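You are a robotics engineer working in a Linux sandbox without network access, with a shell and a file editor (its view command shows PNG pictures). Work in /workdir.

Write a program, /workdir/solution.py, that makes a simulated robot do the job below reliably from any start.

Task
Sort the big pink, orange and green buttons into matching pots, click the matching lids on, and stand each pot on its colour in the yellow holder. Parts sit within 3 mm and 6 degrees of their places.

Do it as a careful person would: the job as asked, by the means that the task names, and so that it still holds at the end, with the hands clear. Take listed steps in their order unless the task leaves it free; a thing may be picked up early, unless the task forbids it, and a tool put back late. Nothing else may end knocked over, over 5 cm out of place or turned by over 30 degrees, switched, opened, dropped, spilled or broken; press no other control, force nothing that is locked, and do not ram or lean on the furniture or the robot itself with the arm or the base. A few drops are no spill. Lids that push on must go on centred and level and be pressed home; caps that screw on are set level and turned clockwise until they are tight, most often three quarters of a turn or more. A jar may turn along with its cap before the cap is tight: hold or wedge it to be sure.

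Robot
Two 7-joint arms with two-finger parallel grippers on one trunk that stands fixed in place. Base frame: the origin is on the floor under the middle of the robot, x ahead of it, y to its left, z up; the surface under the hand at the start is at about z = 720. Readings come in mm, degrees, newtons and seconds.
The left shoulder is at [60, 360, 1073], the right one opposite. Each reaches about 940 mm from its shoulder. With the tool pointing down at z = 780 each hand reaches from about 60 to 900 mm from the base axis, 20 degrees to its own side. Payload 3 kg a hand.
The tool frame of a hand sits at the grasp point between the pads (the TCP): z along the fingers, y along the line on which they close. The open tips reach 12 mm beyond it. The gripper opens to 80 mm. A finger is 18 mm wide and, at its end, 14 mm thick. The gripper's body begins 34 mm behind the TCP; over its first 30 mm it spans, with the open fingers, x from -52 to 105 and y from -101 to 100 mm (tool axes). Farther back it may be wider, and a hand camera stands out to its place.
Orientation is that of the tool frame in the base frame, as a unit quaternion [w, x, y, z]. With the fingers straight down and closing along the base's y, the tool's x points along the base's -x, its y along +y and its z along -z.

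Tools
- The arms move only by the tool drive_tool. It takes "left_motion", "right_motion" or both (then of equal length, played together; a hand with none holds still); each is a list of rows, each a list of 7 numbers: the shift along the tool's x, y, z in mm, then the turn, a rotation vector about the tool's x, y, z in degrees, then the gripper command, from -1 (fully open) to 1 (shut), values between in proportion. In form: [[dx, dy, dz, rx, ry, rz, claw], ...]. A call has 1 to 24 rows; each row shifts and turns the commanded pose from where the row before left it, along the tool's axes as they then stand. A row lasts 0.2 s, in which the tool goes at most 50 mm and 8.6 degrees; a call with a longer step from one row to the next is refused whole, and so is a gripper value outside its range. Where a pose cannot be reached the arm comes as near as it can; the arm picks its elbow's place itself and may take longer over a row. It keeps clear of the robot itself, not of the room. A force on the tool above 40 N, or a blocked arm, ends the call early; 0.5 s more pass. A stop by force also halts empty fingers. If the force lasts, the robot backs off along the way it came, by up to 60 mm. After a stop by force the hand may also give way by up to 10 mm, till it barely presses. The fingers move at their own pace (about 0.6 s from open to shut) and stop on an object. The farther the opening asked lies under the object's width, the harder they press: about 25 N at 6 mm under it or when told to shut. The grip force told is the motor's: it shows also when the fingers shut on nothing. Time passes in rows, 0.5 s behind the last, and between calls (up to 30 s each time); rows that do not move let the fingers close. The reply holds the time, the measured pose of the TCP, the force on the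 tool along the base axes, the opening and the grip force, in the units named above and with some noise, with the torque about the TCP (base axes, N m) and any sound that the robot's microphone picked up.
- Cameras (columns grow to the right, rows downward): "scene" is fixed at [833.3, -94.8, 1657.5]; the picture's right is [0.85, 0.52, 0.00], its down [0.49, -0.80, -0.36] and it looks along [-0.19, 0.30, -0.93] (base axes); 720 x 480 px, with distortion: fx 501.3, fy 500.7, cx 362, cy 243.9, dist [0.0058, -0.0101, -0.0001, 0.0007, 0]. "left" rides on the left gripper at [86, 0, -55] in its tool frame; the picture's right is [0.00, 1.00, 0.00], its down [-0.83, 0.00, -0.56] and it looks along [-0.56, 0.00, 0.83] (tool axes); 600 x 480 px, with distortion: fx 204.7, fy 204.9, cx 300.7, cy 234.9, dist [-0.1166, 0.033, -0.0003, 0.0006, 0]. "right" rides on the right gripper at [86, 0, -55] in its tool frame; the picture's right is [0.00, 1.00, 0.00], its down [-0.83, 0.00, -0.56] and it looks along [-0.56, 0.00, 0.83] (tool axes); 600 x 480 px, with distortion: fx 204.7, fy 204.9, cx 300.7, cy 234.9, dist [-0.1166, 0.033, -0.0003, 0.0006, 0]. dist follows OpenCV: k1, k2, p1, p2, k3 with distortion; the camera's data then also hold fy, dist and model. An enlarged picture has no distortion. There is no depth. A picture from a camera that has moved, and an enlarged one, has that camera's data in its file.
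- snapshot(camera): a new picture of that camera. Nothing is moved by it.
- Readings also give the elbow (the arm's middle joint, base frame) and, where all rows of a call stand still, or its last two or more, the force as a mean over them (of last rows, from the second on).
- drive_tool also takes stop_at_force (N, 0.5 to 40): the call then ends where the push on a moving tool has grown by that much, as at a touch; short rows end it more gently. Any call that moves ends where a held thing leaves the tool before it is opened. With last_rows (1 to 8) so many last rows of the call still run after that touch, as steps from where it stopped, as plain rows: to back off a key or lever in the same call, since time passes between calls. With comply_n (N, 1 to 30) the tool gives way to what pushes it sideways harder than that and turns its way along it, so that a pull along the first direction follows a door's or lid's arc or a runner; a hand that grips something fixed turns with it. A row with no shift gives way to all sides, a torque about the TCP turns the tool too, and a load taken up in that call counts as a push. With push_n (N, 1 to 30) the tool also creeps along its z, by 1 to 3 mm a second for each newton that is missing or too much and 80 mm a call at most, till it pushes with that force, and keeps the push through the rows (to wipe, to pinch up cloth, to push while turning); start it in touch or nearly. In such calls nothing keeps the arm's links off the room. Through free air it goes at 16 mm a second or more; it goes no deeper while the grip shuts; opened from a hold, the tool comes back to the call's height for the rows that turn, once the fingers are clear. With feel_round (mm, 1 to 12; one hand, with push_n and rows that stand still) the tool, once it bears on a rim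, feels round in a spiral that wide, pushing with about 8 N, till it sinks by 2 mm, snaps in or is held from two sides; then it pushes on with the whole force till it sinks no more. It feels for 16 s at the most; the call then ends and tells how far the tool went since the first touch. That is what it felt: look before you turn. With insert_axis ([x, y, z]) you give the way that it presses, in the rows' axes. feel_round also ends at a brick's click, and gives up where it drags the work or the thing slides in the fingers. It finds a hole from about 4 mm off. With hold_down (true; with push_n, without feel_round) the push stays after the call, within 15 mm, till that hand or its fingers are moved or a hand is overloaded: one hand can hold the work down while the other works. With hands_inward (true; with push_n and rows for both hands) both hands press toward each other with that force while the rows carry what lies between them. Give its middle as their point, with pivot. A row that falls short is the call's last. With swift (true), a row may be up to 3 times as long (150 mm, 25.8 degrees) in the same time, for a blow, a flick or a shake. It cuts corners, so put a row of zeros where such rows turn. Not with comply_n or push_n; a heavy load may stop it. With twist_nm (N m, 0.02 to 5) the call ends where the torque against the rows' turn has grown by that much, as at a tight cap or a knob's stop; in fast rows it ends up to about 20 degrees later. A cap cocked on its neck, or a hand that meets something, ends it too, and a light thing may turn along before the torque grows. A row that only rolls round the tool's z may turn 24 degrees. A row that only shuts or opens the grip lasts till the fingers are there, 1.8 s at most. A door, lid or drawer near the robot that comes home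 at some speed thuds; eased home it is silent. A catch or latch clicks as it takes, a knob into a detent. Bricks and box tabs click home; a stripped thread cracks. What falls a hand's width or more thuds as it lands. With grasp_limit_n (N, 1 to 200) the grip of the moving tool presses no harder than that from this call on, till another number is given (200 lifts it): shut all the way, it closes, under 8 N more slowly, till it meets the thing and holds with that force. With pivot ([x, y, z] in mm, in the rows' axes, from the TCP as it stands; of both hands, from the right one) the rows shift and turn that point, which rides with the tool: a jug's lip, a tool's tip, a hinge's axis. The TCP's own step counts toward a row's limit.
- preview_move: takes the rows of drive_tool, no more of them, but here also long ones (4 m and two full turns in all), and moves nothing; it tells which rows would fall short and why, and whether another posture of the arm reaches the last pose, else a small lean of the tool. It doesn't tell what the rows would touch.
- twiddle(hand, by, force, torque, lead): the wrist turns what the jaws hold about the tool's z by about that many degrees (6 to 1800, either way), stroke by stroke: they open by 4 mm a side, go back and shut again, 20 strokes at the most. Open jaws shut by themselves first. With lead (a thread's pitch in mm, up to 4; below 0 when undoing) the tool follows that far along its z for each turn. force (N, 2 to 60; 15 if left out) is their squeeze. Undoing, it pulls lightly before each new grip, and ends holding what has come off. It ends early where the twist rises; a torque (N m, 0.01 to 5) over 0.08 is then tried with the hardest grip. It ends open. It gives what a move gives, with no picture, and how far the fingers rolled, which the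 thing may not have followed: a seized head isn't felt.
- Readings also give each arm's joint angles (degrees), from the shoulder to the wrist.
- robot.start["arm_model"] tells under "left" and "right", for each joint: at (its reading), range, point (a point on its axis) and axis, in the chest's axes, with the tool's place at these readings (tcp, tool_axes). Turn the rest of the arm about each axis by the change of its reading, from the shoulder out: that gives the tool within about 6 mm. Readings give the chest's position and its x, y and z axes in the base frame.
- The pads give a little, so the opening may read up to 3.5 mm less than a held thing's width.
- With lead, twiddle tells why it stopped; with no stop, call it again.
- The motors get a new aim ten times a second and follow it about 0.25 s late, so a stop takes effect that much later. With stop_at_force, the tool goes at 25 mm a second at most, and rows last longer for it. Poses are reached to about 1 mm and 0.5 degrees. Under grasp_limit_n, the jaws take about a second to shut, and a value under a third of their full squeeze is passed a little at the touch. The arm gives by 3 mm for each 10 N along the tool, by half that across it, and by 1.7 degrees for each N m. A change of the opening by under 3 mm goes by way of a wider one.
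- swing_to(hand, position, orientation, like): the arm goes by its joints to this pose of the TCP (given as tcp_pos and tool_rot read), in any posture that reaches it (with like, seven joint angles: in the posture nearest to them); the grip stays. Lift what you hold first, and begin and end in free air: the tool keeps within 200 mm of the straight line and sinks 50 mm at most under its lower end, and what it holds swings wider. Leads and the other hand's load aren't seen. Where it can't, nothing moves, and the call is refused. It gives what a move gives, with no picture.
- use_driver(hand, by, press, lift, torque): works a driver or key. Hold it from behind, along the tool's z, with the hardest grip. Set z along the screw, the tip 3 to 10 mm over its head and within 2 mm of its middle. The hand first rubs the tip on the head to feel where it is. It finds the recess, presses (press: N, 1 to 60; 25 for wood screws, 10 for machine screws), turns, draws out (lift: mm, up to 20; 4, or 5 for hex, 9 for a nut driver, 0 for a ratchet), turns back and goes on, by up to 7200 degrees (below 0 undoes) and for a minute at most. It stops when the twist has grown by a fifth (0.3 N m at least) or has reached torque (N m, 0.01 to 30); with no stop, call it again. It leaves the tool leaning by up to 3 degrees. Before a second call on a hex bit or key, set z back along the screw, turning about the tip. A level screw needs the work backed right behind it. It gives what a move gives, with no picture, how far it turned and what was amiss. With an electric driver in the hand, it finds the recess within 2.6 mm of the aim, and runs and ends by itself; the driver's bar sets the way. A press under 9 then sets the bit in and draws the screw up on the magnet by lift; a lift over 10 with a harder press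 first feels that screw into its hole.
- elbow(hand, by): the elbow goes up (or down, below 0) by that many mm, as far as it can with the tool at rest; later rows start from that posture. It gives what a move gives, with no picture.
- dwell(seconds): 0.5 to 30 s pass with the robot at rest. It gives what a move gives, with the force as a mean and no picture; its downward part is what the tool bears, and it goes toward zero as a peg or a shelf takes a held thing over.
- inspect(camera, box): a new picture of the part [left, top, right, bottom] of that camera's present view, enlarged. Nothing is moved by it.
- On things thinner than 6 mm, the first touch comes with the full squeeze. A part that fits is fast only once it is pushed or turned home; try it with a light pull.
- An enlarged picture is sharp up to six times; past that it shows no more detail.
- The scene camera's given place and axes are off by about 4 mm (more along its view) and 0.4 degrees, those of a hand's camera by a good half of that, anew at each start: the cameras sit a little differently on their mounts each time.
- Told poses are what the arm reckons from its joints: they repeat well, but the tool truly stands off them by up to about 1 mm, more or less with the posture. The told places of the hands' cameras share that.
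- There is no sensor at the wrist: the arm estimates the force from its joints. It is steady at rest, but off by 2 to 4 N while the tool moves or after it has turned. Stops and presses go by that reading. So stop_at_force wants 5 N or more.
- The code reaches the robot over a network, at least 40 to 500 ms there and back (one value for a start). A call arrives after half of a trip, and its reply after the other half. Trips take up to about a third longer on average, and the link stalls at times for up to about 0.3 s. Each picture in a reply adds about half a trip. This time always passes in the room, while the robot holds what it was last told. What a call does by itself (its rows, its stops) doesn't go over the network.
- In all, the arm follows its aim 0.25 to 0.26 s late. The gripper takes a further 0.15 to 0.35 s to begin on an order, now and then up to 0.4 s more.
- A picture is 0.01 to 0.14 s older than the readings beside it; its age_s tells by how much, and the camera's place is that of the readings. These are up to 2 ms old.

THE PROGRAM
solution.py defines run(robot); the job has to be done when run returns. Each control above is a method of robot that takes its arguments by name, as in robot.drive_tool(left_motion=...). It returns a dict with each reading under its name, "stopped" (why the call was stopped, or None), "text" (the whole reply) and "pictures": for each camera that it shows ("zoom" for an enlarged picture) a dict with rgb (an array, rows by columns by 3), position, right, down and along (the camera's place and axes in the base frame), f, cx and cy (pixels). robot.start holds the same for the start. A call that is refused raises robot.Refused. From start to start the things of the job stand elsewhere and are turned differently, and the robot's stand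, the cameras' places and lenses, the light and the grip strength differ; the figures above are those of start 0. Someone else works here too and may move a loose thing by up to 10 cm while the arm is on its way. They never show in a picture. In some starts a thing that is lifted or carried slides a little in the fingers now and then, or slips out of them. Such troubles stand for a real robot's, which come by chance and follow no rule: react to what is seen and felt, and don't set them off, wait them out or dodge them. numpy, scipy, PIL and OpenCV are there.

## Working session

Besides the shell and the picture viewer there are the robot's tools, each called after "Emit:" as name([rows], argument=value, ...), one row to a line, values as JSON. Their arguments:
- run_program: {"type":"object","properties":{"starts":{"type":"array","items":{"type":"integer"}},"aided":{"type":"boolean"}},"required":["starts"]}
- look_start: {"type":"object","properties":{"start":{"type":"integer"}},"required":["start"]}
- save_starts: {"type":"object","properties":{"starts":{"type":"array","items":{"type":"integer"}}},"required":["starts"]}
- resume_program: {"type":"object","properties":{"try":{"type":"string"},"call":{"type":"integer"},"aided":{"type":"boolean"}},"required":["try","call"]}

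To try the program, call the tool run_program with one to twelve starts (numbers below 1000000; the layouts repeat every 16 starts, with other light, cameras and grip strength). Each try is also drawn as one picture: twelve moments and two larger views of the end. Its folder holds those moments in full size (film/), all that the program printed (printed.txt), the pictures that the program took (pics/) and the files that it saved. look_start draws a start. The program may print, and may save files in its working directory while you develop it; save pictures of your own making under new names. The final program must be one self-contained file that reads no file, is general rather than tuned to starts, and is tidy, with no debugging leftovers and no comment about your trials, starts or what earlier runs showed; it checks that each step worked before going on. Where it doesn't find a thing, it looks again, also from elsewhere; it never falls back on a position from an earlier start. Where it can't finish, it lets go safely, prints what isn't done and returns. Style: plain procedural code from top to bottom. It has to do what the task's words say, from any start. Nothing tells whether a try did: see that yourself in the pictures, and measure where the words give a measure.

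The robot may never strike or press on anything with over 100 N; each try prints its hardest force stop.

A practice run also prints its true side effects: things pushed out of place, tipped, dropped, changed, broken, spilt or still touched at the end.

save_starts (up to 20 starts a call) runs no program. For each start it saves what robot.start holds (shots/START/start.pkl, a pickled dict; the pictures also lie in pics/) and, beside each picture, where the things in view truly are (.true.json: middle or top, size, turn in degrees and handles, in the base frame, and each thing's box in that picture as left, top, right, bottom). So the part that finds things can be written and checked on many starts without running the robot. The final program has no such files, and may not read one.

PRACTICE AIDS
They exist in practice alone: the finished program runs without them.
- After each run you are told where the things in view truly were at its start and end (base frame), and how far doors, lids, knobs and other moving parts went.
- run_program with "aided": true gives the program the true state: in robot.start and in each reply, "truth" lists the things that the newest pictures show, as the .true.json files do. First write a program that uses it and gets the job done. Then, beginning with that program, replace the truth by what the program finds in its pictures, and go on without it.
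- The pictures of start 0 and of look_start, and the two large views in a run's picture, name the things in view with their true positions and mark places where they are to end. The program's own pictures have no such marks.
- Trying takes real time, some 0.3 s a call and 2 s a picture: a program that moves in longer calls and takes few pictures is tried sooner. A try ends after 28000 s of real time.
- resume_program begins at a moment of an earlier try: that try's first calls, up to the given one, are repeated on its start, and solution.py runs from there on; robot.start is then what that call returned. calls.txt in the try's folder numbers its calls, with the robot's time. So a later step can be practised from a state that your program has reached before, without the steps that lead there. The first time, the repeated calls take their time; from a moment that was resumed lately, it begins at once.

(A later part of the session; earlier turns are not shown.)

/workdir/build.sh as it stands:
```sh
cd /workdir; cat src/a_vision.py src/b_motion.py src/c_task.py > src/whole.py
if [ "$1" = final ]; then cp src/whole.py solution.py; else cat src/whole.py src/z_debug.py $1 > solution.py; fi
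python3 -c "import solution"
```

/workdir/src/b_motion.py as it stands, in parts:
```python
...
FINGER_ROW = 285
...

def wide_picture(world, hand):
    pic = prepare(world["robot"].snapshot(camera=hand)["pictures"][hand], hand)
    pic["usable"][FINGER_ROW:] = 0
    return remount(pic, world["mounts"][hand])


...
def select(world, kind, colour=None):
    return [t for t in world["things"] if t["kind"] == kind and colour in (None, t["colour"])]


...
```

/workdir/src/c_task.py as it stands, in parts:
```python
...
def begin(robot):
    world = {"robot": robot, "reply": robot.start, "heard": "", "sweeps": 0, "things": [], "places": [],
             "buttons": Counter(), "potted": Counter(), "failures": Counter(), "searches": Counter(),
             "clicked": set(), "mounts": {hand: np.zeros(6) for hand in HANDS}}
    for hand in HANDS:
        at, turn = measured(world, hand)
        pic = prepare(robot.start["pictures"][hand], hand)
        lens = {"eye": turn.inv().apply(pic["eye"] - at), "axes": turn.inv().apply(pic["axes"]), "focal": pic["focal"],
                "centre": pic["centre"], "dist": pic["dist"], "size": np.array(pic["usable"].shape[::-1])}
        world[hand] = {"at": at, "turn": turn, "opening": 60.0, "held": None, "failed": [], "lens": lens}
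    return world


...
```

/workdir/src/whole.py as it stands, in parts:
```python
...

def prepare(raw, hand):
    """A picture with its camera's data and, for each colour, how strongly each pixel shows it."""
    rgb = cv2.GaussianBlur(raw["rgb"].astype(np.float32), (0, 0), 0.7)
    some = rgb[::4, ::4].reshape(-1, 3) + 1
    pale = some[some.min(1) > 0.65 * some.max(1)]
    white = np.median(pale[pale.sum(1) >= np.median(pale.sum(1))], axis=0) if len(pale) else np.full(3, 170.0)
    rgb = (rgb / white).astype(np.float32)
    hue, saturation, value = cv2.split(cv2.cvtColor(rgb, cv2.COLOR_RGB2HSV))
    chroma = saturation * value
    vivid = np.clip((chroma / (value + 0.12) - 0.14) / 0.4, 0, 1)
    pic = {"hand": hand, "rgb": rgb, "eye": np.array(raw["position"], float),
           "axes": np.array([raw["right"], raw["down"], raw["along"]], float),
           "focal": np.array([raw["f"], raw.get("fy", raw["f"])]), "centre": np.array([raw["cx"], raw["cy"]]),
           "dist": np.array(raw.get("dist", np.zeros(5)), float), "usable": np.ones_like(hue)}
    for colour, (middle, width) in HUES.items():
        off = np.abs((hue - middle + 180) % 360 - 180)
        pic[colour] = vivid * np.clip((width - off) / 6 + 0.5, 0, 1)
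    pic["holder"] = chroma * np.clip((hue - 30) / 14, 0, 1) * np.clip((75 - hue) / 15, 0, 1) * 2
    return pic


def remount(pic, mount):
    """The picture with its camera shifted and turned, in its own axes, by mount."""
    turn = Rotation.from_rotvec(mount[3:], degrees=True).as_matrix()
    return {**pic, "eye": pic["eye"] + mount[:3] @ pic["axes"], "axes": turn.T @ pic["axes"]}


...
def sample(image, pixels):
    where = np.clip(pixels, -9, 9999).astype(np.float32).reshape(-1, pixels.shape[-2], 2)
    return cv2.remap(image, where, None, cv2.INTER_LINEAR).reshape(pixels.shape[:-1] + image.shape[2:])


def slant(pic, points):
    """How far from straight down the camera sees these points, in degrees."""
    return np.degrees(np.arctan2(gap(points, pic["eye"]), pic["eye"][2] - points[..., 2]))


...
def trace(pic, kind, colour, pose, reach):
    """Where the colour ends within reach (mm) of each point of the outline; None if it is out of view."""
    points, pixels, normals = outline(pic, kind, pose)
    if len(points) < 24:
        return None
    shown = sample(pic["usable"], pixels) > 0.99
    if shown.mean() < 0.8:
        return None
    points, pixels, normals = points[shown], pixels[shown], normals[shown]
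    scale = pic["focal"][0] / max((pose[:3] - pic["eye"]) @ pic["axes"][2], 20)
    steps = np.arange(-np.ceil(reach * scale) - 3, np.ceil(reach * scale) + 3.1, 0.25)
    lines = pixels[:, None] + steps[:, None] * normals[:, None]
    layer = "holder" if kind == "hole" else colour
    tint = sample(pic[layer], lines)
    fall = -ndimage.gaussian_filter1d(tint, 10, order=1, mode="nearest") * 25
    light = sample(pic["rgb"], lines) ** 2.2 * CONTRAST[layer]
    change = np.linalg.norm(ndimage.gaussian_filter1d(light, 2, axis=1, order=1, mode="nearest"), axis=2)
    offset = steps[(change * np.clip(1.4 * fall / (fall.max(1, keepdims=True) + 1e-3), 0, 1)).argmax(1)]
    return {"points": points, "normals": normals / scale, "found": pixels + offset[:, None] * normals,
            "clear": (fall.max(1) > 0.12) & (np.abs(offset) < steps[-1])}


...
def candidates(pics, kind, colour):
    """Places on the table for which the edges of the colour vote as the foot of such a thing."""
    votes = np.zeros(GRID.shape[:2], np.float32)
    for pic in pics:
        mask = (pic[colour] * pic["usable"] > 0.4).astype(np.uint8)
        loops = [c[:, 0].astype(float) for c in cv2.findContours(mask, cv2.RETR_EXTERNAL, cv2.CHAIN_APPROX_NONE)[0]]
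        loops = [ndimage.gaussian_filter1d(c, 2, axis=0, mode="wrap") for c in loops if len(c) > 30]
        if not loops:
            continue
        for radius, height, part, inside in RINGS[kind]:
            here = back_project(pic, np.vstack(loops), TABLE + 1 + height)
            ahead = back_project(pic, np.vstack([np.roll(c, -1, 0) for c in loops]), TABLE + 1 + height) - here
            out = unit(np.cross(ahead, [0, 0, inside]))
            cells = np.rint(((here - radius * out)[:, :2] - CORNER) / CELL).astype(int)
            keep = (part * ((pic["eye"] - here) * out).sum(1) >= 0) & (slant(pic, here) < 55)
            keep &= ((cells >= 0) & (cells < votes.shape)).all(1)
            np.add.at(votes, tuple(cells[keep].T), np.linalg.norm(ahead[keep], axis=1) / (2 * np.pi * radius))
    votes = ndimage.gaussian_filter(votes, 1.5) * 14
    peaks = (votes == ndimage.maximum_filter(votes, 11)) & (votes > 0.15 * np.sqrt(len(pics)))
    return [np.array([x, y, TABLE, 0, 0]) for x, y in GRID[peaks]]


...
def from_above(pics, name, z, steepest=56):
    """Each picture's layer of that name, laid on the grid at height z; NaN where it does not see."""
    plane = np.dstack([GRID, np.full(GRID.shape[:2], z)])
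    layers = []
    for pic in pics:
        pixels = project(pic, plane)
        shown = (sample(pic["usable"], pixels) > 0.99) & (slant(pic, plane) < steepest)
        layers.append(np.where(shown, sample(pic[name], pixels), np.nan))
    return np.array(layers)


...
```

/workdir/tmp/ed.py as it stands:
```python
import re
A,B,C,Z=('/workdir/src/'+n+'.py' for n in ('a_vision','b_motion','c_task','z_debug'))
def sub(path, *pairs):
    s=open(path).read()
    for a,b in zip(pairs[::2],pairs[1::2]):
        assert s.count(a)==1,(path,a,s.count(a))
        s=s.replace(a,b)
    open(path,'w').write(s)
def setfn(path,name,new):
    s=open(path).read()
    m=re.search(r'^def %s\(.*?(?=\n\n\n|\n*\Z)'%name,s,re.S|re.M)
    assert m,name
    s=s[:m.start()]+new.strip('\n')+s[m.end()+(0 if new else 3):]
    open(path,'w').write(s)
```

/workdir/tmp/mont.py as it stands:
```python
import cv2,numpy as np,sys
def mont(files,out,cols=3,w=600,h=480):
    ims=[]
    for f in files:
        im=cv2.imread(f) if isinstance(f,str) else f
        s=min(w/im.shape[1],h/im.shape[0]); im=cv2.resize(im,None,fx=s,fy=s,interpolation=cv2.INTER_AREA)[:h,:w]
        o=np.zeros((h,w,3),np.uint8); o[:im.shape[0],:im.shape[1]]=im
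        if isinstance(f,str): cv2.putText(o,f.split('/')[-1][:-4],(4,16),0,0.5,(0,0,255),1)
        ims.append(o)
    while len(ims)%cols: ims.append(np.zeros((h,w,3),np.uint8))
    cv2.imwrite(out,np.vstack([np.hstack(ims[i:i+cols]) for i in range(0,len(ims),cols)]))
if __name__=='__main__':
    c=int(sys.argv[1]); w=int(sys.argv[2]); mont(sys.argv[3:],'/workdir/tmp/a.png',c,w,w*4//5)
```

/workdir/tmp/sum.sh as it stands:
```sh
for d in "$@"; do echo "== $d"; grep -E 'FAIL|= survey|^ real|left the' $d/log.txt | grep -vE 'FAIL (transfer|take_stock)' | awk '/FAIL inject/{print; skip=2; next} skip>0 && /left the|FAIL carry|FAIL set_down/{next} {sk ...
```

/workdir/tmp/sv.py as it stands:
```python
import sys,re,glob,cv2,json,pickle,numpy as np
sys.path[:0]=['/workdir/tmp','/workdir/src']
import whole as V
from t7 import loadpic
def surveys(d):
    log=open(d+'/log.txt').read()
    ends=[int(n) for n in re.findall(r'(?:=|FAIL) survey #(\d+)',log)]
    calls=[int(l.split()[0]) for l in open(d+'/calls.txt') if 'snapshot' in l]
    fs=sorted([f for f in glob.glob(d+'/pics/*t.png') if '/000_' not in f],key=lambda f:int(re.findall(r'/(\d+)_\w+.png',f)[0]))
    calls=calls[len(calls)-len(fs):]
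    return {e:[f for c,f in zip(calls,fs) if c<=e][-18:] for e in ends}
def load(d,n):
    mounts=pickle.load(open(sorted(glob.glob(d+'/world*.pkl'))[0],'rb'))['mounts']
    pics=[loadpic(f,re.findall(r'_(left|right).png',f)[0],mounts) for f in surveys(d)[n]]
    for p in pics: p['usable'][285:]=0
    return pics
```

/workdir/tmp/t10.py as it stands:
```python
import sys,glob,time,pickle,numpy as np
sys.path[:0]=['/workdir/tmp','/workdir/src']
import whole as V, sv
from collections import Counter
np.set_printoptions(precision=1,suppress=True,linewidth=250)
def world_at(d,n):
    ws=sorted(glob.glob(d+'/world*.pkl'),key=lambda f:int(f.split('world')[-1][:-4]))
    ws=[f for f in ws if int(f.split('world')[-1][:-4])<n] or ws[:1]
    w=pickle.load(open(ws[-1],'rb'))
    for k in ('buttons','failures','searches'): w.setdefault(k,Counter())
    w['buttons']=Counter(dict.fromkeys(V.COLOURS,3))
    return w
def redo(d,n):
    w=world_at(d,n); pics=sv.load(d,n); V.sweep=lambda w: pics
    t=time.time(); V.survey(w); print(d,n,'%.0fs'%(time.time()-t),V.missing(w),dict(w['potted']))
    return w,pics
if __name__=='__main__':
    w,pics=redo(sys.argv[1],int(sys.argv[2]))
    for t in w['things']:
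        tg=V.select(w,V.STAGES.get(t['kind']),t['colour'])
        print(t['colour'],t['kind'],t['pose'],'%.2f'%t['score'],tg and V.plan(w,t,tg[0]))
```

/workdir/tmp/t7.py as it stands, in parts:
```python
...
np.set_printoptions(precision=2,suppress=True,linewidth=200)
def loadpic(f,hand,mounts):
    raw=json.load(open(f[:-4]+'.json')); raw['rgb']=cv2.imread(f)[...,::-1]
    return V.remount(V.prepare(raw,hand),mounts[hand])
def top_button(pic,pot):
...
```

Emit:
run_program(starts=[1000,1001,1002,1003,1004,1005,1006,1007,1008,1009,1010,1011], aided=true)

```text
start 1000: the program ran to its end; ended at 858 s after 410 calls; force stops 0; side effects: none; picture: runs/014_start1000/film.png
truly, at the start (base frame, mm): pot holder middle [798.0, 150.0, 730.0], turned -91.0 degrees; coat button middle [778.0, 412.0, 724.0], turned -140.0 degrees; coat button middle [604.0, 242.0, 728.0], turned -56.0 degrees; coat button middle [556.0, 46.0, 724.0], turned 103.0 degrees; coat button middle [608.0, 404.0, 724.0], turned -73.0 degrees; coat button middle [706.0, 129.0, 728.0], turned -138.0 degrees; coat button middle [700.0, 377.0, 724.0], turned -179.0 degrees; coat button middle [819.0, 323.0, 724.0], turned -60.0 degrees; coat button middle [548.0, 165.0, 724.0], turned 15.0 degrees; coat button middle [620.0, 307.0, 728.0], turned 15.0 degrees; button pot middle [712.0, 13.0, 735.0], turned -167.0 degrees; button pot middle [827.0, -126.0, 735.0], turned 172.0 degrees; button pot middle [751.0, -127.0, 735.0], turned -132.0 degrees; pot lid middle [628.0, -144.0, 725.0], turned -97.0 degrees; pot lid middle [599.0, -44.0, 725.0], turned -70.0 degrees; pot lid middle [634.0, 40.0, 725.0], turned -85.0 degrees
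truly, at the end (base frame, mm): pot holder middle [798.0, 150.0, 730.0], turned -91.0 degrees; coat button middle [796.0, 83.0, 733.0], turned 108.0 degrees; button pot middle [801.0, 218.0, 740.0], turned -168.0 degrees; button pot middle [798.0, 149.0, 740.0], turned 172.0 degrees; button pot middle [797.0, 82.0, 740.0], turned -124.0 degrees; pot lid middle [801.0, 218.0, 754.0], turned -96.0 degrees; pot lid middle [798.0, 149.0, 754.0], turned -73.0 degrees; pot lid middle [797.0, 82.0, 754.0], turned -76.0 degrees; sorting tub middle [885.0, 570.0, 740.0], turned -6.0 degrees; coat button middle [654.0, 241.0, 728.0], turned -6.0 degrees; sorting tub lid middle [885.0, 425.0, 723.0], turned -6.0 degrees; shallow button tub middle [652.0, 215.0, 727.0], turned -90.0 degrees; coat button middle [700.0, 190.0, 728.0], turned -6.0 degrees; 11 mm shirt button middle [912.0, 324.0, 724.0], turned -86.0 degrees; shirt button tub lid middle [930.0, 310.0, 759.0], turned -82.0 degrees; 11 mm shirt button middle [914.0, 311.0, 724.0], turned -8.0 degrees
Done: all pots are filled, closed and in the holder.

start 1001: the program ran to its end; ended at 1039 s after 489 calls; force stops 0; side effects: none; picture: runs/014_start1001/film.png
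truly, at the start (base frame, mm): pot holder middle [792.0, 125.0, 730.0], turned -90.0 degrees; coat button middle [831.0, 285.0, 724.0], turned -151.0 degrees; coat button middle [584.0, 69.0, 724.0], turned -96.0 degrees; coat button middle [712.0, 240.0, 728.0], turned 0.0 degrees; coat button middle [687.0, 73.0, 724.0], turned -129.0 degrees; coat button middle [732.0, 410.0, 724.0], turned 72.0 degrees; coat button middle [630.0, -55.0, 724.0], turned 54.0 degrees; coat button middle [548.0, 227.0, 724.0], turned -68.0 degrees; coat button middle [617.0, 292.0, 728.0], turned -119.0 degrees; coat button middle [602.0, 243.0, 728.0], turned -15.0 degrees; button pot middle [766.0, -70.0, 735.0], turned -178.0 degrees; button pot middle [828.0, -140.0, 735.0], turned -67.0 degrees; button pot middle [702.0, -43.0, 735.0], turned -83.0 degrees; pot lid middle [682.0, -154.0, 725.0], turned -137.0 degrees; pot lid middle [603.0, -119.0, 725.0], turned 85.0 degrees; pot lid middle [582.0, 10.0, 725.0], turned -1.0 degrees
truly, at the end (base frame, mm): pot holder middle [792.0, 125.0, 730.0], turned -90.0 degrees; coat button middle [794.0, 57.0, 740.0], turned -9.0 degrees; coat button middle [794.0, 61.0, 733.0], turned -132.0 degrees; button pot middle [792.0, 194.0, 740.0], turned -180.0 degrees; button pot middle [792.0, 125.0, 740.0], turned -68.0 degrees; button pot middle [792.0, 57.0, 740.0], turned -85.0 degrees; pot lid middle [792.0, 194.0, 754.0], turned -81.0 degrees; pot lid middle [792.0, 125.0, 754.0], turned 81.0 degrees; pot lid middle [792.0, 57.0, 754.0], turned 0.0 degrees; coat button middle [652.0, 241.0, 728.0], turned -6.0 degrees; sorting tub lid middle [885.0, 425.0, 723.0], turned -6.0 degrees; shallow button tub middle [651.0, 215.0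, 727.0], turned -90.0 degrees; coat button middle [699.0, 190.0, 728.0], turned -5.0 degrees; shirt button tub lid middle [930.0, 310.0, 759.0], turned -82.0 degrees; 11 mm shirt button middle [914.0, 311.0, 724.0], turned -8.0 degrees; coat button middle [604.0, 140.0, 728.0], turned -47.0 degrees
Done: all pots are filled, closed and in the holder.

start 1002: the program ran to its end; ended at 692 s after 369 calls; force stops 0; side effects: none; picture: runs/014_start1002/film.png
truly, at the start (base frame, mm): pot holder middle [740.0, 78.0, 730.0], turned -95.0 degrees; coat button middle [721.0, 239.0, 724.0], turned 144.0 degrees; coat button middle [541.0, 180.0, 728.0], turned -4.0 degrees; coat button middle [495.0, 174.0, 724.0], turned -143.0 degrees; coat button middle [733.0, 301.0, 724.0], turned 16.0 degrees; coat button middle [559.0, 375.0, 724.0], turned 122.0 degrees; coat button middle [496.0, -200.0, 724.0], turned 69.0 degrees; coat button middle [685.0, 381.0, 724.0], turned -23.0 degrees; coat button middle [671.0, 328.0, 724.0], turned 71.0 degrees; coat button middle [726.0, -126.0, 724.0], turned 163.0 degrees; button pot middle [644.0, 4.0, 735.0], turned -98.0 degrees; button pot middle [696.0, -210.0, 735.0], turned 137.0 degrees; button pot middle [658.0, -75.0, 735.0], turned -137.0 degrees; pot lid middle [559.0, -210.0, 725.0], turned 88.0 degrees; pot lid middle [553.0, -126.0, 725.0], turned -85.0 degrees; pot lid middle [515.0, -41.0, 725.0], turned -27.0 degrees
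truly, at the end (base frame, mm): pot holder middle [741.0, 78.0, 730.0], turned -95.0 degrees; coat button middle [741.0, 78.0, 733.0], turned 72.0 degrees; coat button middle [745.0, 144.0, 740.0], turned 74.0 degrees; button pot middle [747.0, 147.0, 740.0], turned -96.0 degrees; button pot middle [741.0, 78.0, 740.0], turned 139.0 degrees; button pot middle [735.0, 10.0, 740.0], turned -141.0 degrees; pot lid middle [747.0, 147.0, 754.0], turned 89.0 degrees; pot lid middle [741.0, 78.0, 754.0], turned -83.0 degrees; pot lid middle [735.0, 10.0, 754.0], turned -59.0 degrees; sorting tub middle [835.0, 520.0, 740.0], turned -6.0 degrees; sorting tub lid middle [835.0, 375.0, 723.0], turned -6.0 degrees; coat button middle [604.0, 191.0, 728.0], turned -6.0 degrees; shallow button tub middle [602.0, 165.0, 727.0], turned -90.0 degrees; 11 mm shirt button middle [862.0, 274.0, 724.0], turned -86.0 degrees; shirt button tub lid middle [880.0, 260.0, 759.0], turned -82.0 degrees; 11 mm shirt button middle [864.0, 261.0, 724.0], turned -8.0 degrees
Done: all pots are filled, closed and in the holder.

start 1003: the program ran to its end; ended at 732 s after 398 calls; force stops 0; side effects: none; picture: runs/014_start1003/film.png
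truly, at the start (base frame, mm): pot holder middle [842.0, 25.0, 730.0], turned -90.0 degrees; coat button middle [683.0, 322.0, 724.0], turned -106.0 degrees; coat button middle [604.0, 59.0, 724.0], turned -116.0 degrees; coat button middle [825.0, 278.0, 724.0], turned -54.0 degrees; coat button middle [863.0, 210.0, 724.0], turned 34.0 degrees; coat button middle [652.0, 186.0, 728.0], turned -112.0 degrees; coat button middle [595.0, 161.0, 724.0], turned -18.0 degrees; coat button middle [750.0, 191.0, 728.0], turned -45.0 degrees; coat button middle [688.0, 93.0, 728.0], turned 36.0 degrees; coat button middle [749.0, 39.0, 728.0], turned -6.0 degrees; button pot middle [802.0, -201.0, 735.0], turned -2.0 degrees; button pot middle [790.0, -128.0, 735.0], turned 133.0 degrees; button pot middle [725.0, -215.0, 735.0], turned -24.0 degrees; pot lid middle [630.0, -237.0, 725.0], turned 127.0 degrees; pot lid middle [747.0, -43.0, 725.0], turned 75.0 degrees; pot lid middle [648.0, -105.0, 725.0], turned 71.0 degrees
truly, at the end (base frame, mm): pot holder middle [842.0, 25.0, 730.0], turned -90.0 degrees; coat button middle [842.0, 91.0, 733.0], turned -116.0 degrees; coat button middle [842.0, 25.0, 740.0], turned -39.0 degrees; coat button middle [842.0, 23.0, 733.0], turned 99.0 degrees; button pot middle [842.0, 92.0, 740.0], turned 1.0 degrees; button pot middle [842.0, 25.0, 740.0], turned -153.0 degrees; button pot middle [843.0, -43.0, 740.0], turned -9.0 degrees; pot lid middle [842.0, 92.0, 754.0], turned 117.0 degrees; pot lid middle [842.0, 25.0, 754.0], turned 161.0 degrees; pot lid middle [843.0, -43.0, 754.0], turned 88.0 degrees; sorting tub middle [935.0, 470.0, 740.0], turned -6.0 degrees; sorting tub lid middle [935.0, 325.0, 723.0],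 turned -6.0 degrees; coat button middle [704.0, 141.0, 728.0], turned -6.0 degrees
Done: all pots are filled, closed and in the holder.

start 1004: the simulator could not run this start; take another

start 1005: the simulator could not run this start; take another

start 1006: the program ran to its end; ended at 1027 s after 496 calls; force stops 0; side effects: none; picture: runs/014_start1006/film.png
truly, at the start (base frame, mm): pot holder middle [852.0, 31.0, 730.0], turned -92.0 degrees; coat button middle [631.0, 305.0, 724.0], turned -18.0 degrees; coat button middle [773.0, -64.0, 724.0], turned -52.0 degrees; coat button middle [697.0, 281.0, 724.0], turned 11.0 degrees; coat button middle [721.0, -108.0, 724.0], turned 78.0 degrees; coat button middle [732.0, -156.0, 724.0], turned 75.0 degrees; coat button middle [827.0, 279.0, 724.0], turned 95.0 degrees; coat button middle [863.0, 220.0, 724.0], turned -171.0 degrees; coat button middle [729.0, 21.0, 728.0], turned 12.0 degrees; coat button middle [689.0, 348.0, 724.0], turned 1.0 degrees; button pot middle [839.0, -262.0, 735.0], turned 117.0 degrees; button pot middle [763.0, -227.0, 735.0], turned -39.0 degrees; button pot middle [804.0, -140.0, 735.0], turned 99.0 degrees; pot lid middle [651.0, -238.0, 725.0], turned -168.0 degrees; pot lid middle [650.0, -161.0, 725.0], turned 11.0 degrees; pot lid middle [656.0, -60.0, 725.0], turned 17.0 degrees
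truly, at the end (base frame, mm): pot holder middle [853.0, 31.0, 730.0], turned -92.0 degrees; coat button middle [854.0, 31.0, 733.0], turned 45.0 degrees; coat button middle [852.0, 33.0, 740.0], turned -19.0 degrees; button pot middle [857.0, 98.0, 740.0], turned 122.0 degrees; button pot middle [854.0, 32.0, 740.0], turned -69.0 degrees; button pot middle [851.0, -36.0, 740.0], turned 116.0 degrees; pot lid middle [857.0, 98.0, 754.0], turned -161.0 degrees; pot lid middle [854.0, 32.0, 754.0], turned -21.0 degrees; pot lid middle [851.0, -36.0, 754.0], turned 53.0 degrees; sorting tub middle [935.0, 470.0, 740.0], turned -6.0 degrees; sorting tub lid middle [935.0, 325.0, 723.0], turned -6.0 degrees; coat button middle [704.0, 141.0, 728.0], turned -6.0 degrees
Done: all pots are filled, closed and in the holder.

start 1007: the simulator could not run this start; take another

start 1008: the simulator could not run this start; take another

start 1009: the program ran to its end; ended at 945 s after 413 calls; force stops 0; side effects: none; picture: runs/014_start1009/film.png
truly, at the start (base frame, mm): pot holder middle [848.0, 139.0, 730.0], turned -86.0 degrees; coat button middle [639.0, 306.0, 728.0], turned 120.0 degrees; coat button middle [767.0, 418.0, 724.0], turned -120.0 degrees; coat button middle [601.0, -61.0, 724.0], turned -25.0 degrees; coat button middle [687.0, 402.0, 724.0], turned -169.0 degrees; coat button middle [727.0, -111.0, 724.0], turned 78.0 degrees; coat button middle [602.0, 139.0, 724.0], turned 138.0 degrees; coat button middle [658.0, 242.0, 728.0], turned -113.0 degrees; coat button middle [841.0, 330.0, 724.0], turned 110.0 degrees; coat button middle [734.0, 296.0, 728.0], turned -126.0 degrees; button pot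 middle [737.0, 36.0, 735.0], turned -123.0 degrees; button pot middle [834.0, -148.0, 735.0], turned 111.0 degrees; button pot middle [739.0, -42.0, 735.0], turned -59.0 degrees; pot lid middle [611.0, -139.0, 725.0], turned -96.0 degrees; pot lid middle [662.0, -49.0, 725.0], turned -84.0 degrees; pot lid middle [632.0, 32.0, 725.0], turned -96.0 degrees
truly, at the end (base frame, mm): pot holder middle [849.0, 138.0, 730.0], turned -86.0 degrees; coat button middle [854.0, 73.0, 733.0], turned -1.0 degrees; coat button middle [850.0, 138.0, 733.0], turned 74.0 degrees; coat button middle [846.0, 141.0, 740.0], turned 90.0 degrees; coat button middle [857.0, 71.0, 740.0], turned -105.0 degrees; button pot middle [844.0, 207.0, 740.0], turned -121.0 degrees; button pot middle [849.0, 138.0, 740.0], turned 111.0 degrees; button pot middle [853.0, 71.0, 740.0], turned -36.0 degrees; pot lid middle [844.0, 207.0, 754.0], turned -59.0 degrees; pot lid middle [849.0, 138.0, 754.0], turned -84.0 degrees; pot lid middle [853.0, 71.0, 754.0], turned -76.0 degrees; coat button middle [704.0, 240.0, 728.0], turned -7.0 degrees; shallow button tub middle [703.0, 215.0, 727.0], turned -90.0 degrees; sorting tub middle [935.0, 570.0, 740.0], turned -6.0 degrees; sorting tub lid middle [935.0, 425.0, 723.0], turned -6.0 degrees; coat button middle [751.0, 189.0, 728.0], turned -6.0 degrees
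Done: all pots are filled, closed and in the holder.

start 1010: the program ran to its end; ended at 919 s after 463 calls; force stops 0; side effects: none; picture: runs/014_start1010/film.png
truly, at the start (base frame, mm): pot holder middle [843.0, 41.0, 730.0], turned -88.0 degrees; coat button middle [598.0, 128.0, 724.0], turned -36.0 degrees; coat button middle [880.0, 196.0, 724.0], turned 78.0 degrees; coat button middle [687.0, 202.0, 728.0], turned -113.0 degrees; coat button middle [618.0, 279.0, 724.0], turned -82.0 degrees; coat button middle [708.0, -30.0, 724.0], turned -92.0 degrees; coat button middle [659.0, -40.0, 724.0], turned -171.0 degrees; coat button middle [786.0, 287.0, 724.0], turned 14.0 degrees; coat button middle [822.0, 228.0, 724.0], turned 70.0 degrees; coat button middle [707.0, 325.0, 724.0], turned -130.0 degrees; button pot middle [735.0, -100.0, 735.0], turned -92.0 degrees; button pot middle [843.0, -235.0, 735.0], turned -97.0 degrees; button pot middle [814.0, -152.0, 735.0], turned 11.0 degrees; pot lid middle [644.0, -251.0, 725.0], turned -4.0 degrees; pot lid middle [736.0, -202.0, 725.0], turned -60.0 degrees; pot lid middle [639.0, -127.0, 725.0], turned -93.0 degrees
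truly, at the end (base frame, mm): pot holder middle [843.0, 42.0, 730.0], turned -87.0 degrees; coat button middle [844.0, 112.0, 733.0], turned -173.0 degrees; button pot middle [841.0, 110.0, 740.0], turned -92.0 degrees; button pot middle [844.0, 41.0, 740.0], turned -100.0 degrees; pot lid middle [841.0, 110.0, 754.0], turned -7.0 degrees; pot lid middle [844.0, 41.0, 754.0], turned -152.0 degrees; pot lid middle [847.0, -25.0, 754.0], turned -67.0 degrees; sorting tub middle [935.0, 470.0, 740.0], turned -6.0 degrees; sorting tub lid middle [935.0, 325.0, 723.0], turned -6.0 degrees; coat button middle [704.0, 141.0, 728.0], turned -6.0 degrees
Done: all pots are filled, closed and in the holder.

start 1011: the simulator could not run this start; take another
```

```bash
cd /workdir; ls -d runs/014*; ls runs/014_start1004 2>&1 | head; df -h /workdir /tmp | cat; du -sh runs; free -m; W=170 sh tmp/sum.sh runs/014_start* 2>&1 | grep -vE '= survey #[0-9]+( [a-z]+:[0-9])* *$'
```

```text
runs/014_start1000
runs/014_start1001
runs/014_start1002
runs/014_start1003
runs/014_start1004
runs/014_start1005
runs/014_start1006
runs/014_start1007
runs/014_start1008
runs/014_start1009
runs/014_start1010
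runs/014_start1011
log.txt
map1.png
pics
printed.txt
solution.py
world106.pkl
world122.pkl
world138.pkl
world153.pkl
world29.pkl
Filesystem      Size  Used Avail Use% Mounted on
/dev/vda        252G  6.7G   75G   9% /
/dev/vda        252G  6.7G   75G   9% /
5.3G	runs
               total        used        free      shared  buff/cache   available
Mem:            3984         378        3030          13         810        3606
Swap:              0           0           0
== runs/014_start1000
 real 3333.73
== runs/014_start1001
 . 84 154.0 left 15 [688.3, 19.7, 789.1] F [0.3, -0.9, -0.1] w 0.0 16.9 stopped in row 12 (left hand): the held thing left the tool; the commanded pose is now the measure
 FAIL carry #84 
 FAIL locate #134 green button [603.2 242.8 723.4] 0.00 err [-13.8 -49.2 -0.9] tilt 0
 FAIL pick #134 
 real 3497.22
== runs/014_start1002
 real 3174.43
== runs/014_start1003
 real 3224.20
== runs/014_start1004
== runs/014_start1005
== runs/014_start1006
 . 151 267.2 left 12 [670.1, 211.5, 789.2] F [-0.1, -0.7, 2.0] w 0.0 19.9 stopped in row 8 (left hand): the held thing left the tool; the commanded pose is now the measur
 FAIL carry #151 
 FAIL set_down #151 
 real 3478.94
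== runs/014_start1007
== runs/014_start1008
== runs/014_start1009
 real 3337.17
== runs/014_start1010
 FAIL pick #252 
 real 3337.66
== runs/014_start1011
```

```bash
cd /workdir && for s in 1004 1005 1007 1008 1011; do d=runs/014_start$s; echo $s $(stat -c %y $d/log.txt | cut -c12-19) $(stat -c %y $d/world29.pkl | cut -c12-19) $(cat $d/printed.txt | head -3); tail -1 $d/log.txt | cut -c1-140; done; ls -l --time-style=full-iso runs/014_start1000/*.pkl | sort -k7 | awk '{print substr($7,1,8), $9}' | sed 's/runs.*world//' | tr '\n' ' '; dmesg 2>/dev/null | tail -8 | cut -c1-200; cd tmp; /usr/bin/env python3 - <<'E'
import resource
from t10 import *
print(resource.getrusage(0).ru_maxrss/1e3)
pics=sv.load('/workdir/runs/011_start32',29); print(resource.getrusage(0).ru_maxrss/1e3); del pics
w,pics=redo('/workdir/runs/011_start32',29)
print(resource.getrusage(0).ru_maxrss/1e3)
E
```

```text
1004 05:34:09 05:31:02
   . 170 294.8 left 20  [600.5, 519.0, 923.6] F [1.1, 0.7, 1.6] w 37.5 0.1 J [ -4  14 -12 124   4  43  -2]
1005 05:37:55 05:30:19
   . 198 430.1 left 21  [598.2, 520.3, 916.1] F [-0.5, -0.8, 1.1] w 37.1 0.0 J [ 17  18 -34 124  15  43 -10]
1007 05:34:12 05:31:09
   . 180 296.6 left 16  [601.3, 520.4, 920.6] F [-0.3, -1.8, 0.6] w 37.4 0.0 J [ -43   16   27  124  -11   42 -148]
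1008 05:56:35 05:30:09
     . 227 463.4 right 2  [692.3, -55.1, 797.4] F [-1.3, -0.7, -0.3] w 60.2 0.1 J [  5  51  25  88 -27  46 -92]
1011 05:34:11 05:30:52
   . 178 307.3 left 20  [601.4, 521.0, 917.0] F [-0.7, -1.2, 3.0] w 37.0 0.1 J [ -2  16 -15 123   6  42   1]
05:30:14 29.pkl 05:30:56 44.pkl 05:31:35 62.pkl 05:31:49 71.pkl 05:32:09 87.pkl 05:32:29 104.pkl 05:32:50 119.pkl 05:33:13 137.pkl 05:33:38 155.pkl 05:33:57 167.pkl 05:34:16 183.pkl 06:17:09 228.pkl 06:17:39 245.pkl 06:18:18 264.pkl 06:20:27 309.pkl 06:21:18 330.pkl 06:21:51 347.pkl 06:22:32 360.pkl 97.232
309.668
/workdir/runs/011_start32 29 9s [] {}
362.816
```

```bash
cd /workdir/tmp && cat > t13.py <<'E'
import resource
from t10 import *
out={}
for d,n in [('011_start32',29),('011_start35',29),('011_start37',362),('014_start1003',29),('013_start46',29),('010_start18',652)]:
    w,pics=redo('/workdir/runs/'+d,n); del pics; V.sweep=None
    out[d]=(sorted([(t['kind'],t['colour'],*np.round(t['pose'],1),round(t['score'],2)) for t in w['things']]),w['clutter'])
print(resource.getrusage(0).ru_maxrss/1e3)
pickle.dump(out,open(sys.argv[1],'wb'))
E
python3 t13.py before.pkl | tail -1; python3 - <<'E'
from ed import *
sub(A,'''def prepare(raw, hand):
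    """A picture with''','''def prepare(raw, hand, rows=None):
    """A picture's first rows with''','    rgb = (rgb / white).astype(np.float32)','    rgb = rgb[:rows] / white.astype(np.float32)','"usable": np.ones_like(hue)}','"size": np.array(hue.shape[::-1])}',
'shown = sample(pic["usable"], pixels) > 0.99','shown = in_view(pic, pixels)','(pic[colour] * pic["usable"] > 0.4)','(pic[colour] > 0.4)',
'(sample(pic["usable"], pixels) > 0.99) &','in_view(pic, pixels) &',
'def slant(','''def in_view(pic, pixels):
    return ((pixels >= 0) & (pixels <= pic["size"] - 1)).all(-1)


def slant(''')
setfn(B,'wide_picture','''
def wide_picture(world, hand):
    """A picture of what shows above the fingers."""
    return remount(prepare(world["robot"].snapshot(camera=hand)["pictures"][hand], hand, FINGER_ROW), world["mounts"][hand])
''')
sub(C,'np.array(pic["usable"].shape[::-1])','pic["size"]')
sub('t7.py','def loadpic(f,hand,mounts):','def loadpic(f,hand,mounts,rows=None):','V.prepare(raw,hand)','V.prepare(raw,hand,rows)')
sub('sv.py',"[0],mounts) for f","[0],mounts,285) for f","    for p in pics: p['usable'][285:]=0\n","")
E
cd /workdir; sh build.sh; cd tmp; python3 t13.py after.pkl | tail -1; python3 - <<'E'
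import pickle,numpy as np
a,b=(pickle.load(open(f,'rb')) for f in ('before.pkl','after.pkl'))
for k in a:
    print(k,len(a[k][0]),len(b[k][0]),np.abs(np.array([t[2:] for t in a[k][0]])-np.array([t[2:] for t in b[k][0]])).max(0).round(2),(a[k][1]!=b[k][1]).sum(),(a[k][1]>0).sum())
E
```

```text
378.8
286.692
011_start32 18 18 [0. 0. 0. 0. 0. 0.] 702 20257
011_start35 18 18 [0.   0.   0.   0.   0.   0.02] 506 20155
011_start37 6 6 [0.1  0.   0.1  0.1  0.2  0.02] 753 18414
014_start1003 18 18 [0.1  0.   0.   0.   0.   0.01] 1040 19465
013_start46 18 18 [0.   0.   0.   0.   0.   0.03] 658 22126
010_start18 6 6 [0.   0.   0.   0.   0.   0.01] 947 24396
```

```bash
cd /workdir/tmp && cat > t14.py <<'E'
from t10 import *
bp=V.best_place; S=[]
def f(l,p):
    r=bp(l,p); S.append(r); return r
V.best_place=f
import io,contextlib
for d in sorted(glob.glob('/workdir/runs/01[134]_start*'))[int(sys.argv[1])::2]:
    try: sv.surveys(d)
    except FileNotFoundError: continue
    with contextlib.redirect_stdout(io.StringIO()): w,pics=redo(d,29)
    print(d.split('start')[1],'holder %.2f tray %.2f'%(S[-2][0],S[-1][0]),S[-1][1],len(w['things']),' '.join('%s %.2f'%(k,min(t['score'] for t in V.select(w,k))) for k in ('button','lid','pot','hole')),flush=True)
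E
export OMP_NUM_THREADS=1; (python3 t14.py 0 > o1.txt & python3 t14.py 1 > o2.txt; wait); cat o1.txt o2.txt; python3 - <<'E'
import pickle,numpy as np,cv2
from mont import mont
a,b=(pickle.load(open(f,'rb')) for f in ('before.pkl','after.pkl'))
mont([np.dstack([b[k][1]*5.7,b[k][1]*5.7,a[k][1]*5.7]).clip(0,130).astype(np.uint8)*np.uint8(1)+np.dstack([b[k][1]>0,b[k][1]>0,a[k][1]>0]).astype(np.uint8)*100 for k in list(a)[:4]],'a.png',2,510,300)
E
```

```text
32 holder 0.74 tray 0.68 [652. 216.] 18 button 0.91 lid 0.99 pot 0.85 hole 1.00
34 holder 0.78 tray 0.74 [702. 116.] 18 button 0.93 lid 0.98 pot 0.84 hole 1.00
36 holder 0.79 tray 0.66 [652. 166.] 18 button 0.96 lid 0.99 pot 0.83 hole 1.00
38 holder 0.78 tray 0.63 [654. 164.] 18 button 0.94 lid 0.95 pot 0.83 hole 1.00
41 holder 0.73 tray 0.62 [652. 216.] 18 button 0.95 lid 0.99 pot 0.85 hole 1.00
40 holder 0.81 tray 0.65 [652. 218.] 18 button 0.95 lid 0.97 pot 0.81 hole 1.00
44 holder 0.75 tray 0.67 [652. 164.] 18 button 0.89 lid 1.00 pot 0.85 hole 1.00
46 holder 0.84 tray 0.75 [702. 114.] 18 button 0.96 lid 0.99 pot 0.86 hole 1.00
1000 holder 0.74 tray 0.67 [652. 216.] 18 button 0.95 lid 0.97 pot 0.82 hole 1.00
1002 holder 0.79 tray 0.65 [602. 164.] 18 button 0.94 lid 0.98 pot 0.85 hole 1.00
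1006 holder 0.85 tray 0.70 [702. 116.] 18 button 0.96 lid 0.99 pot 0.86 hole 1.00
1010 holder 0.76 tray 0.71 [700. 114.] 18 button 0.95 lid 0.97 pot 0.84 hole 0.97
33 holder 0.77 tray 0.67 [702. 214.] 18 button 0.93 lid 0.97 pot 0.86 hole 1.00
35 holder 0.79 tray 0.62 [602. 166.] 18 button 0.92 lid 0.97 pot 0.86 hole 1.00
37 holder 0.73 tray 0.66 [652. 216.] 18 button 0.95 lid 0.96 pot 0.84 hole 1.00
39 holder 0.83 tray 0.67 [702. 166.] 18 button 0.93 lid 0.96 pot 0.85 hole 1.00
43 holder 0.82 tray 0.69 [702. 114.] 18 button 0.94 lid 0.99 pot 0.85 hole 1.00
42 holder 0.73 tray 0.68 [602. 164.] 18 button 0.92 lid 0.97 pot 0.87 hole 0.99
45 holder 0.71 tray 0.74 [652.  64.] 18 button 0.88 lid 0.97 pot 0.87 hole 1.00
47 holder 0.74 tray 0.61 [658. 206.] 18 button 0.95 lid 0.99 pot 0.86 hole 1.00
1001 holder 0.75 tray 0.68 [654. 216.] 18 button 0.97 lid 0.98 pot 0.85 hole 1.00
1003 holder 0.83 tray 0.64 [700. 118.] 18 button 0.95 lid 0.98 pot 0.85 hole 0.99
1009 holder 0.80 tray 0.68 [702. 214.] 18 button 0.94 lid 0.96 pot 0.85 hole 1.00
```

View /workdir/tmp/a.png

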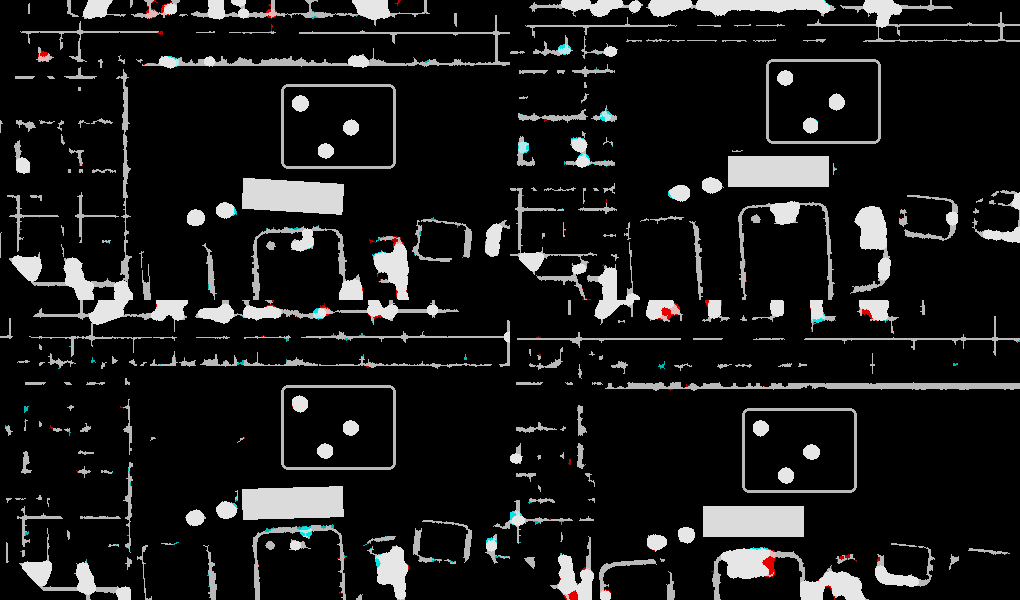

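```bash
cd /workdir && rm -rf runs/00[2-7]*/pics runs/014_start10{04,05,07,08,11} && sh build.sh final && python3 - <<'E'
import ast,re
s=open('solution.py').read(); t=ast.parse(s)
names=[n.name for n in t.body if isinstance(n,ast.FunctionDef)]+[x.id for n in t.body if isinstance(n,ast.Assign) for x in ast.walk(n.targets[0]) if isinstance(x,ast.Name)]
print('unused',[n for n in names if len(re.findall(r'\b%s\b'%n,s))<2],'dups',[n for n in set(names) if names.count(n)>1])
for f in t.body:
    if isinstance(f,ast.FunctionDef):
        st={x.id for x in ast.walk(f) if isinstance(x,ast.Name) and isinstance(x.ctx,ast.Store)}|{a.arg for a in f.args.args}
        ld={x.id for x in ast.walk(f) if isinstance(x,ast.Name) and isinstance(x.ctx,ast.Load)}
        if st-ld-{'_'} or st&set(names): print(f.name,st-ld-{'_'},'shadows',st&set(names))
print(len(s.split('\n')),[(i+1,len(l)) for i,l in enumerate(s.split('\n')) if len(l)>120])
E
awk 'length>120{print NR": "$0}' solution.py
```

```text
unused ['run'] dups []
calibrate set() shadows {'rise'}
held_pose set() shadows {'tilt'}
1269 [(135, 121), (146, 121), (244, 121), (246, 121), (292, 129), (366, 123), (402, 123), (670, 122), (675, 124), (685, 122), (919, 121), (1014, 121), (1124, 127), (1127, 144), (1212, 128), (1221, 126)]
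135:     return gap(GRID, placed([0, 0, half], thing["pose"])) < np.hypot(RADIUS[thing["kind"]], half * np.sin(angle)) + spare
146:         keep = above * part * (out * unit(eye - ring)).sum(1) >= (0.18 if part == 1 and kind in ("pot", "closed") else 0)
244:     """Whether two fits tell of the same patch of colour; what lies in a hole or on a pot's rim is a thing of its own."""
246:     if "hole" in (a["kind"], b["kind"]) or low["kind"] == "pot" and high["pose"][2] > low["pose"][2] + HEIGHT["pot"] - 4:
292:     peaks = sorted(np.argwhere((shares == ndimage.maximum_filter(shares, 15)) & (shares > 0.1)), key=lambda p: -shares[tuple(p)])
366:     return [pot for pot, hole in zip(pots, holes) if pot["score"] > 0.6 and np.linalg.norm(pot["pose"] - hole["pose"]) < 6]
402:     spots = cv2.GaussianBlur(np.min([cv2.morphologyEx(light, cv2.MORPH_BLACKHAT, bar) for bar in bars], axis=0), (0, 0), 3)
670:     return remount({**lens, "eye": at + turn.apply(lens["eye"]), "axes": turn.apply(lens["axes"])}, world["mounts"][hand])
675:     return remount(prepare(world["robot"].snapshot(camera=hand)["pictures"][hand], hand, FINGER_ROW), world["mounts"][hand])
685:     return remount(prepare(world["robot"].inspect(camera=hand, box=box)["pictures"]["zoom"], hand), world["mounts"][hand])
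919:     risk = 1 + 10.0 * (distance_from(world["table"]) > 0) + 6 * (outside_holder(world["things"]) < RADIUS[thing["kind"]])
1014:     scores = [match(pic, kind, colour, pose, 0.6) - 0.08 * i - 0.01 * np.linalg.norm((pose - poses[0]) * [2, 2, 2, 1, 1])
1124:     ends = [start + [far * np.cos(a), far * np.sin(a), 0, 0, 0] for far in (15, 25, 40) for a in np.radians(range(0, 360, 15))]
1127:     ends = [(s[0] - 0.05 * gap(start, end), end) for end in ends for lean in (0, -22) for s in stances(world, maps, hand, thing, end, lean)[:1]]
1212:         world["buttons"][colour] = max(world["buttons"][colour], world["potted"][colour] + len(select(world, "button", colour)))
1221:     return sorted(jobs, key=lambda job: (world["failures"][kind, job[0]["colour"]] // 2, gap(job[0]["pose"], job[1]["pose"])))
```

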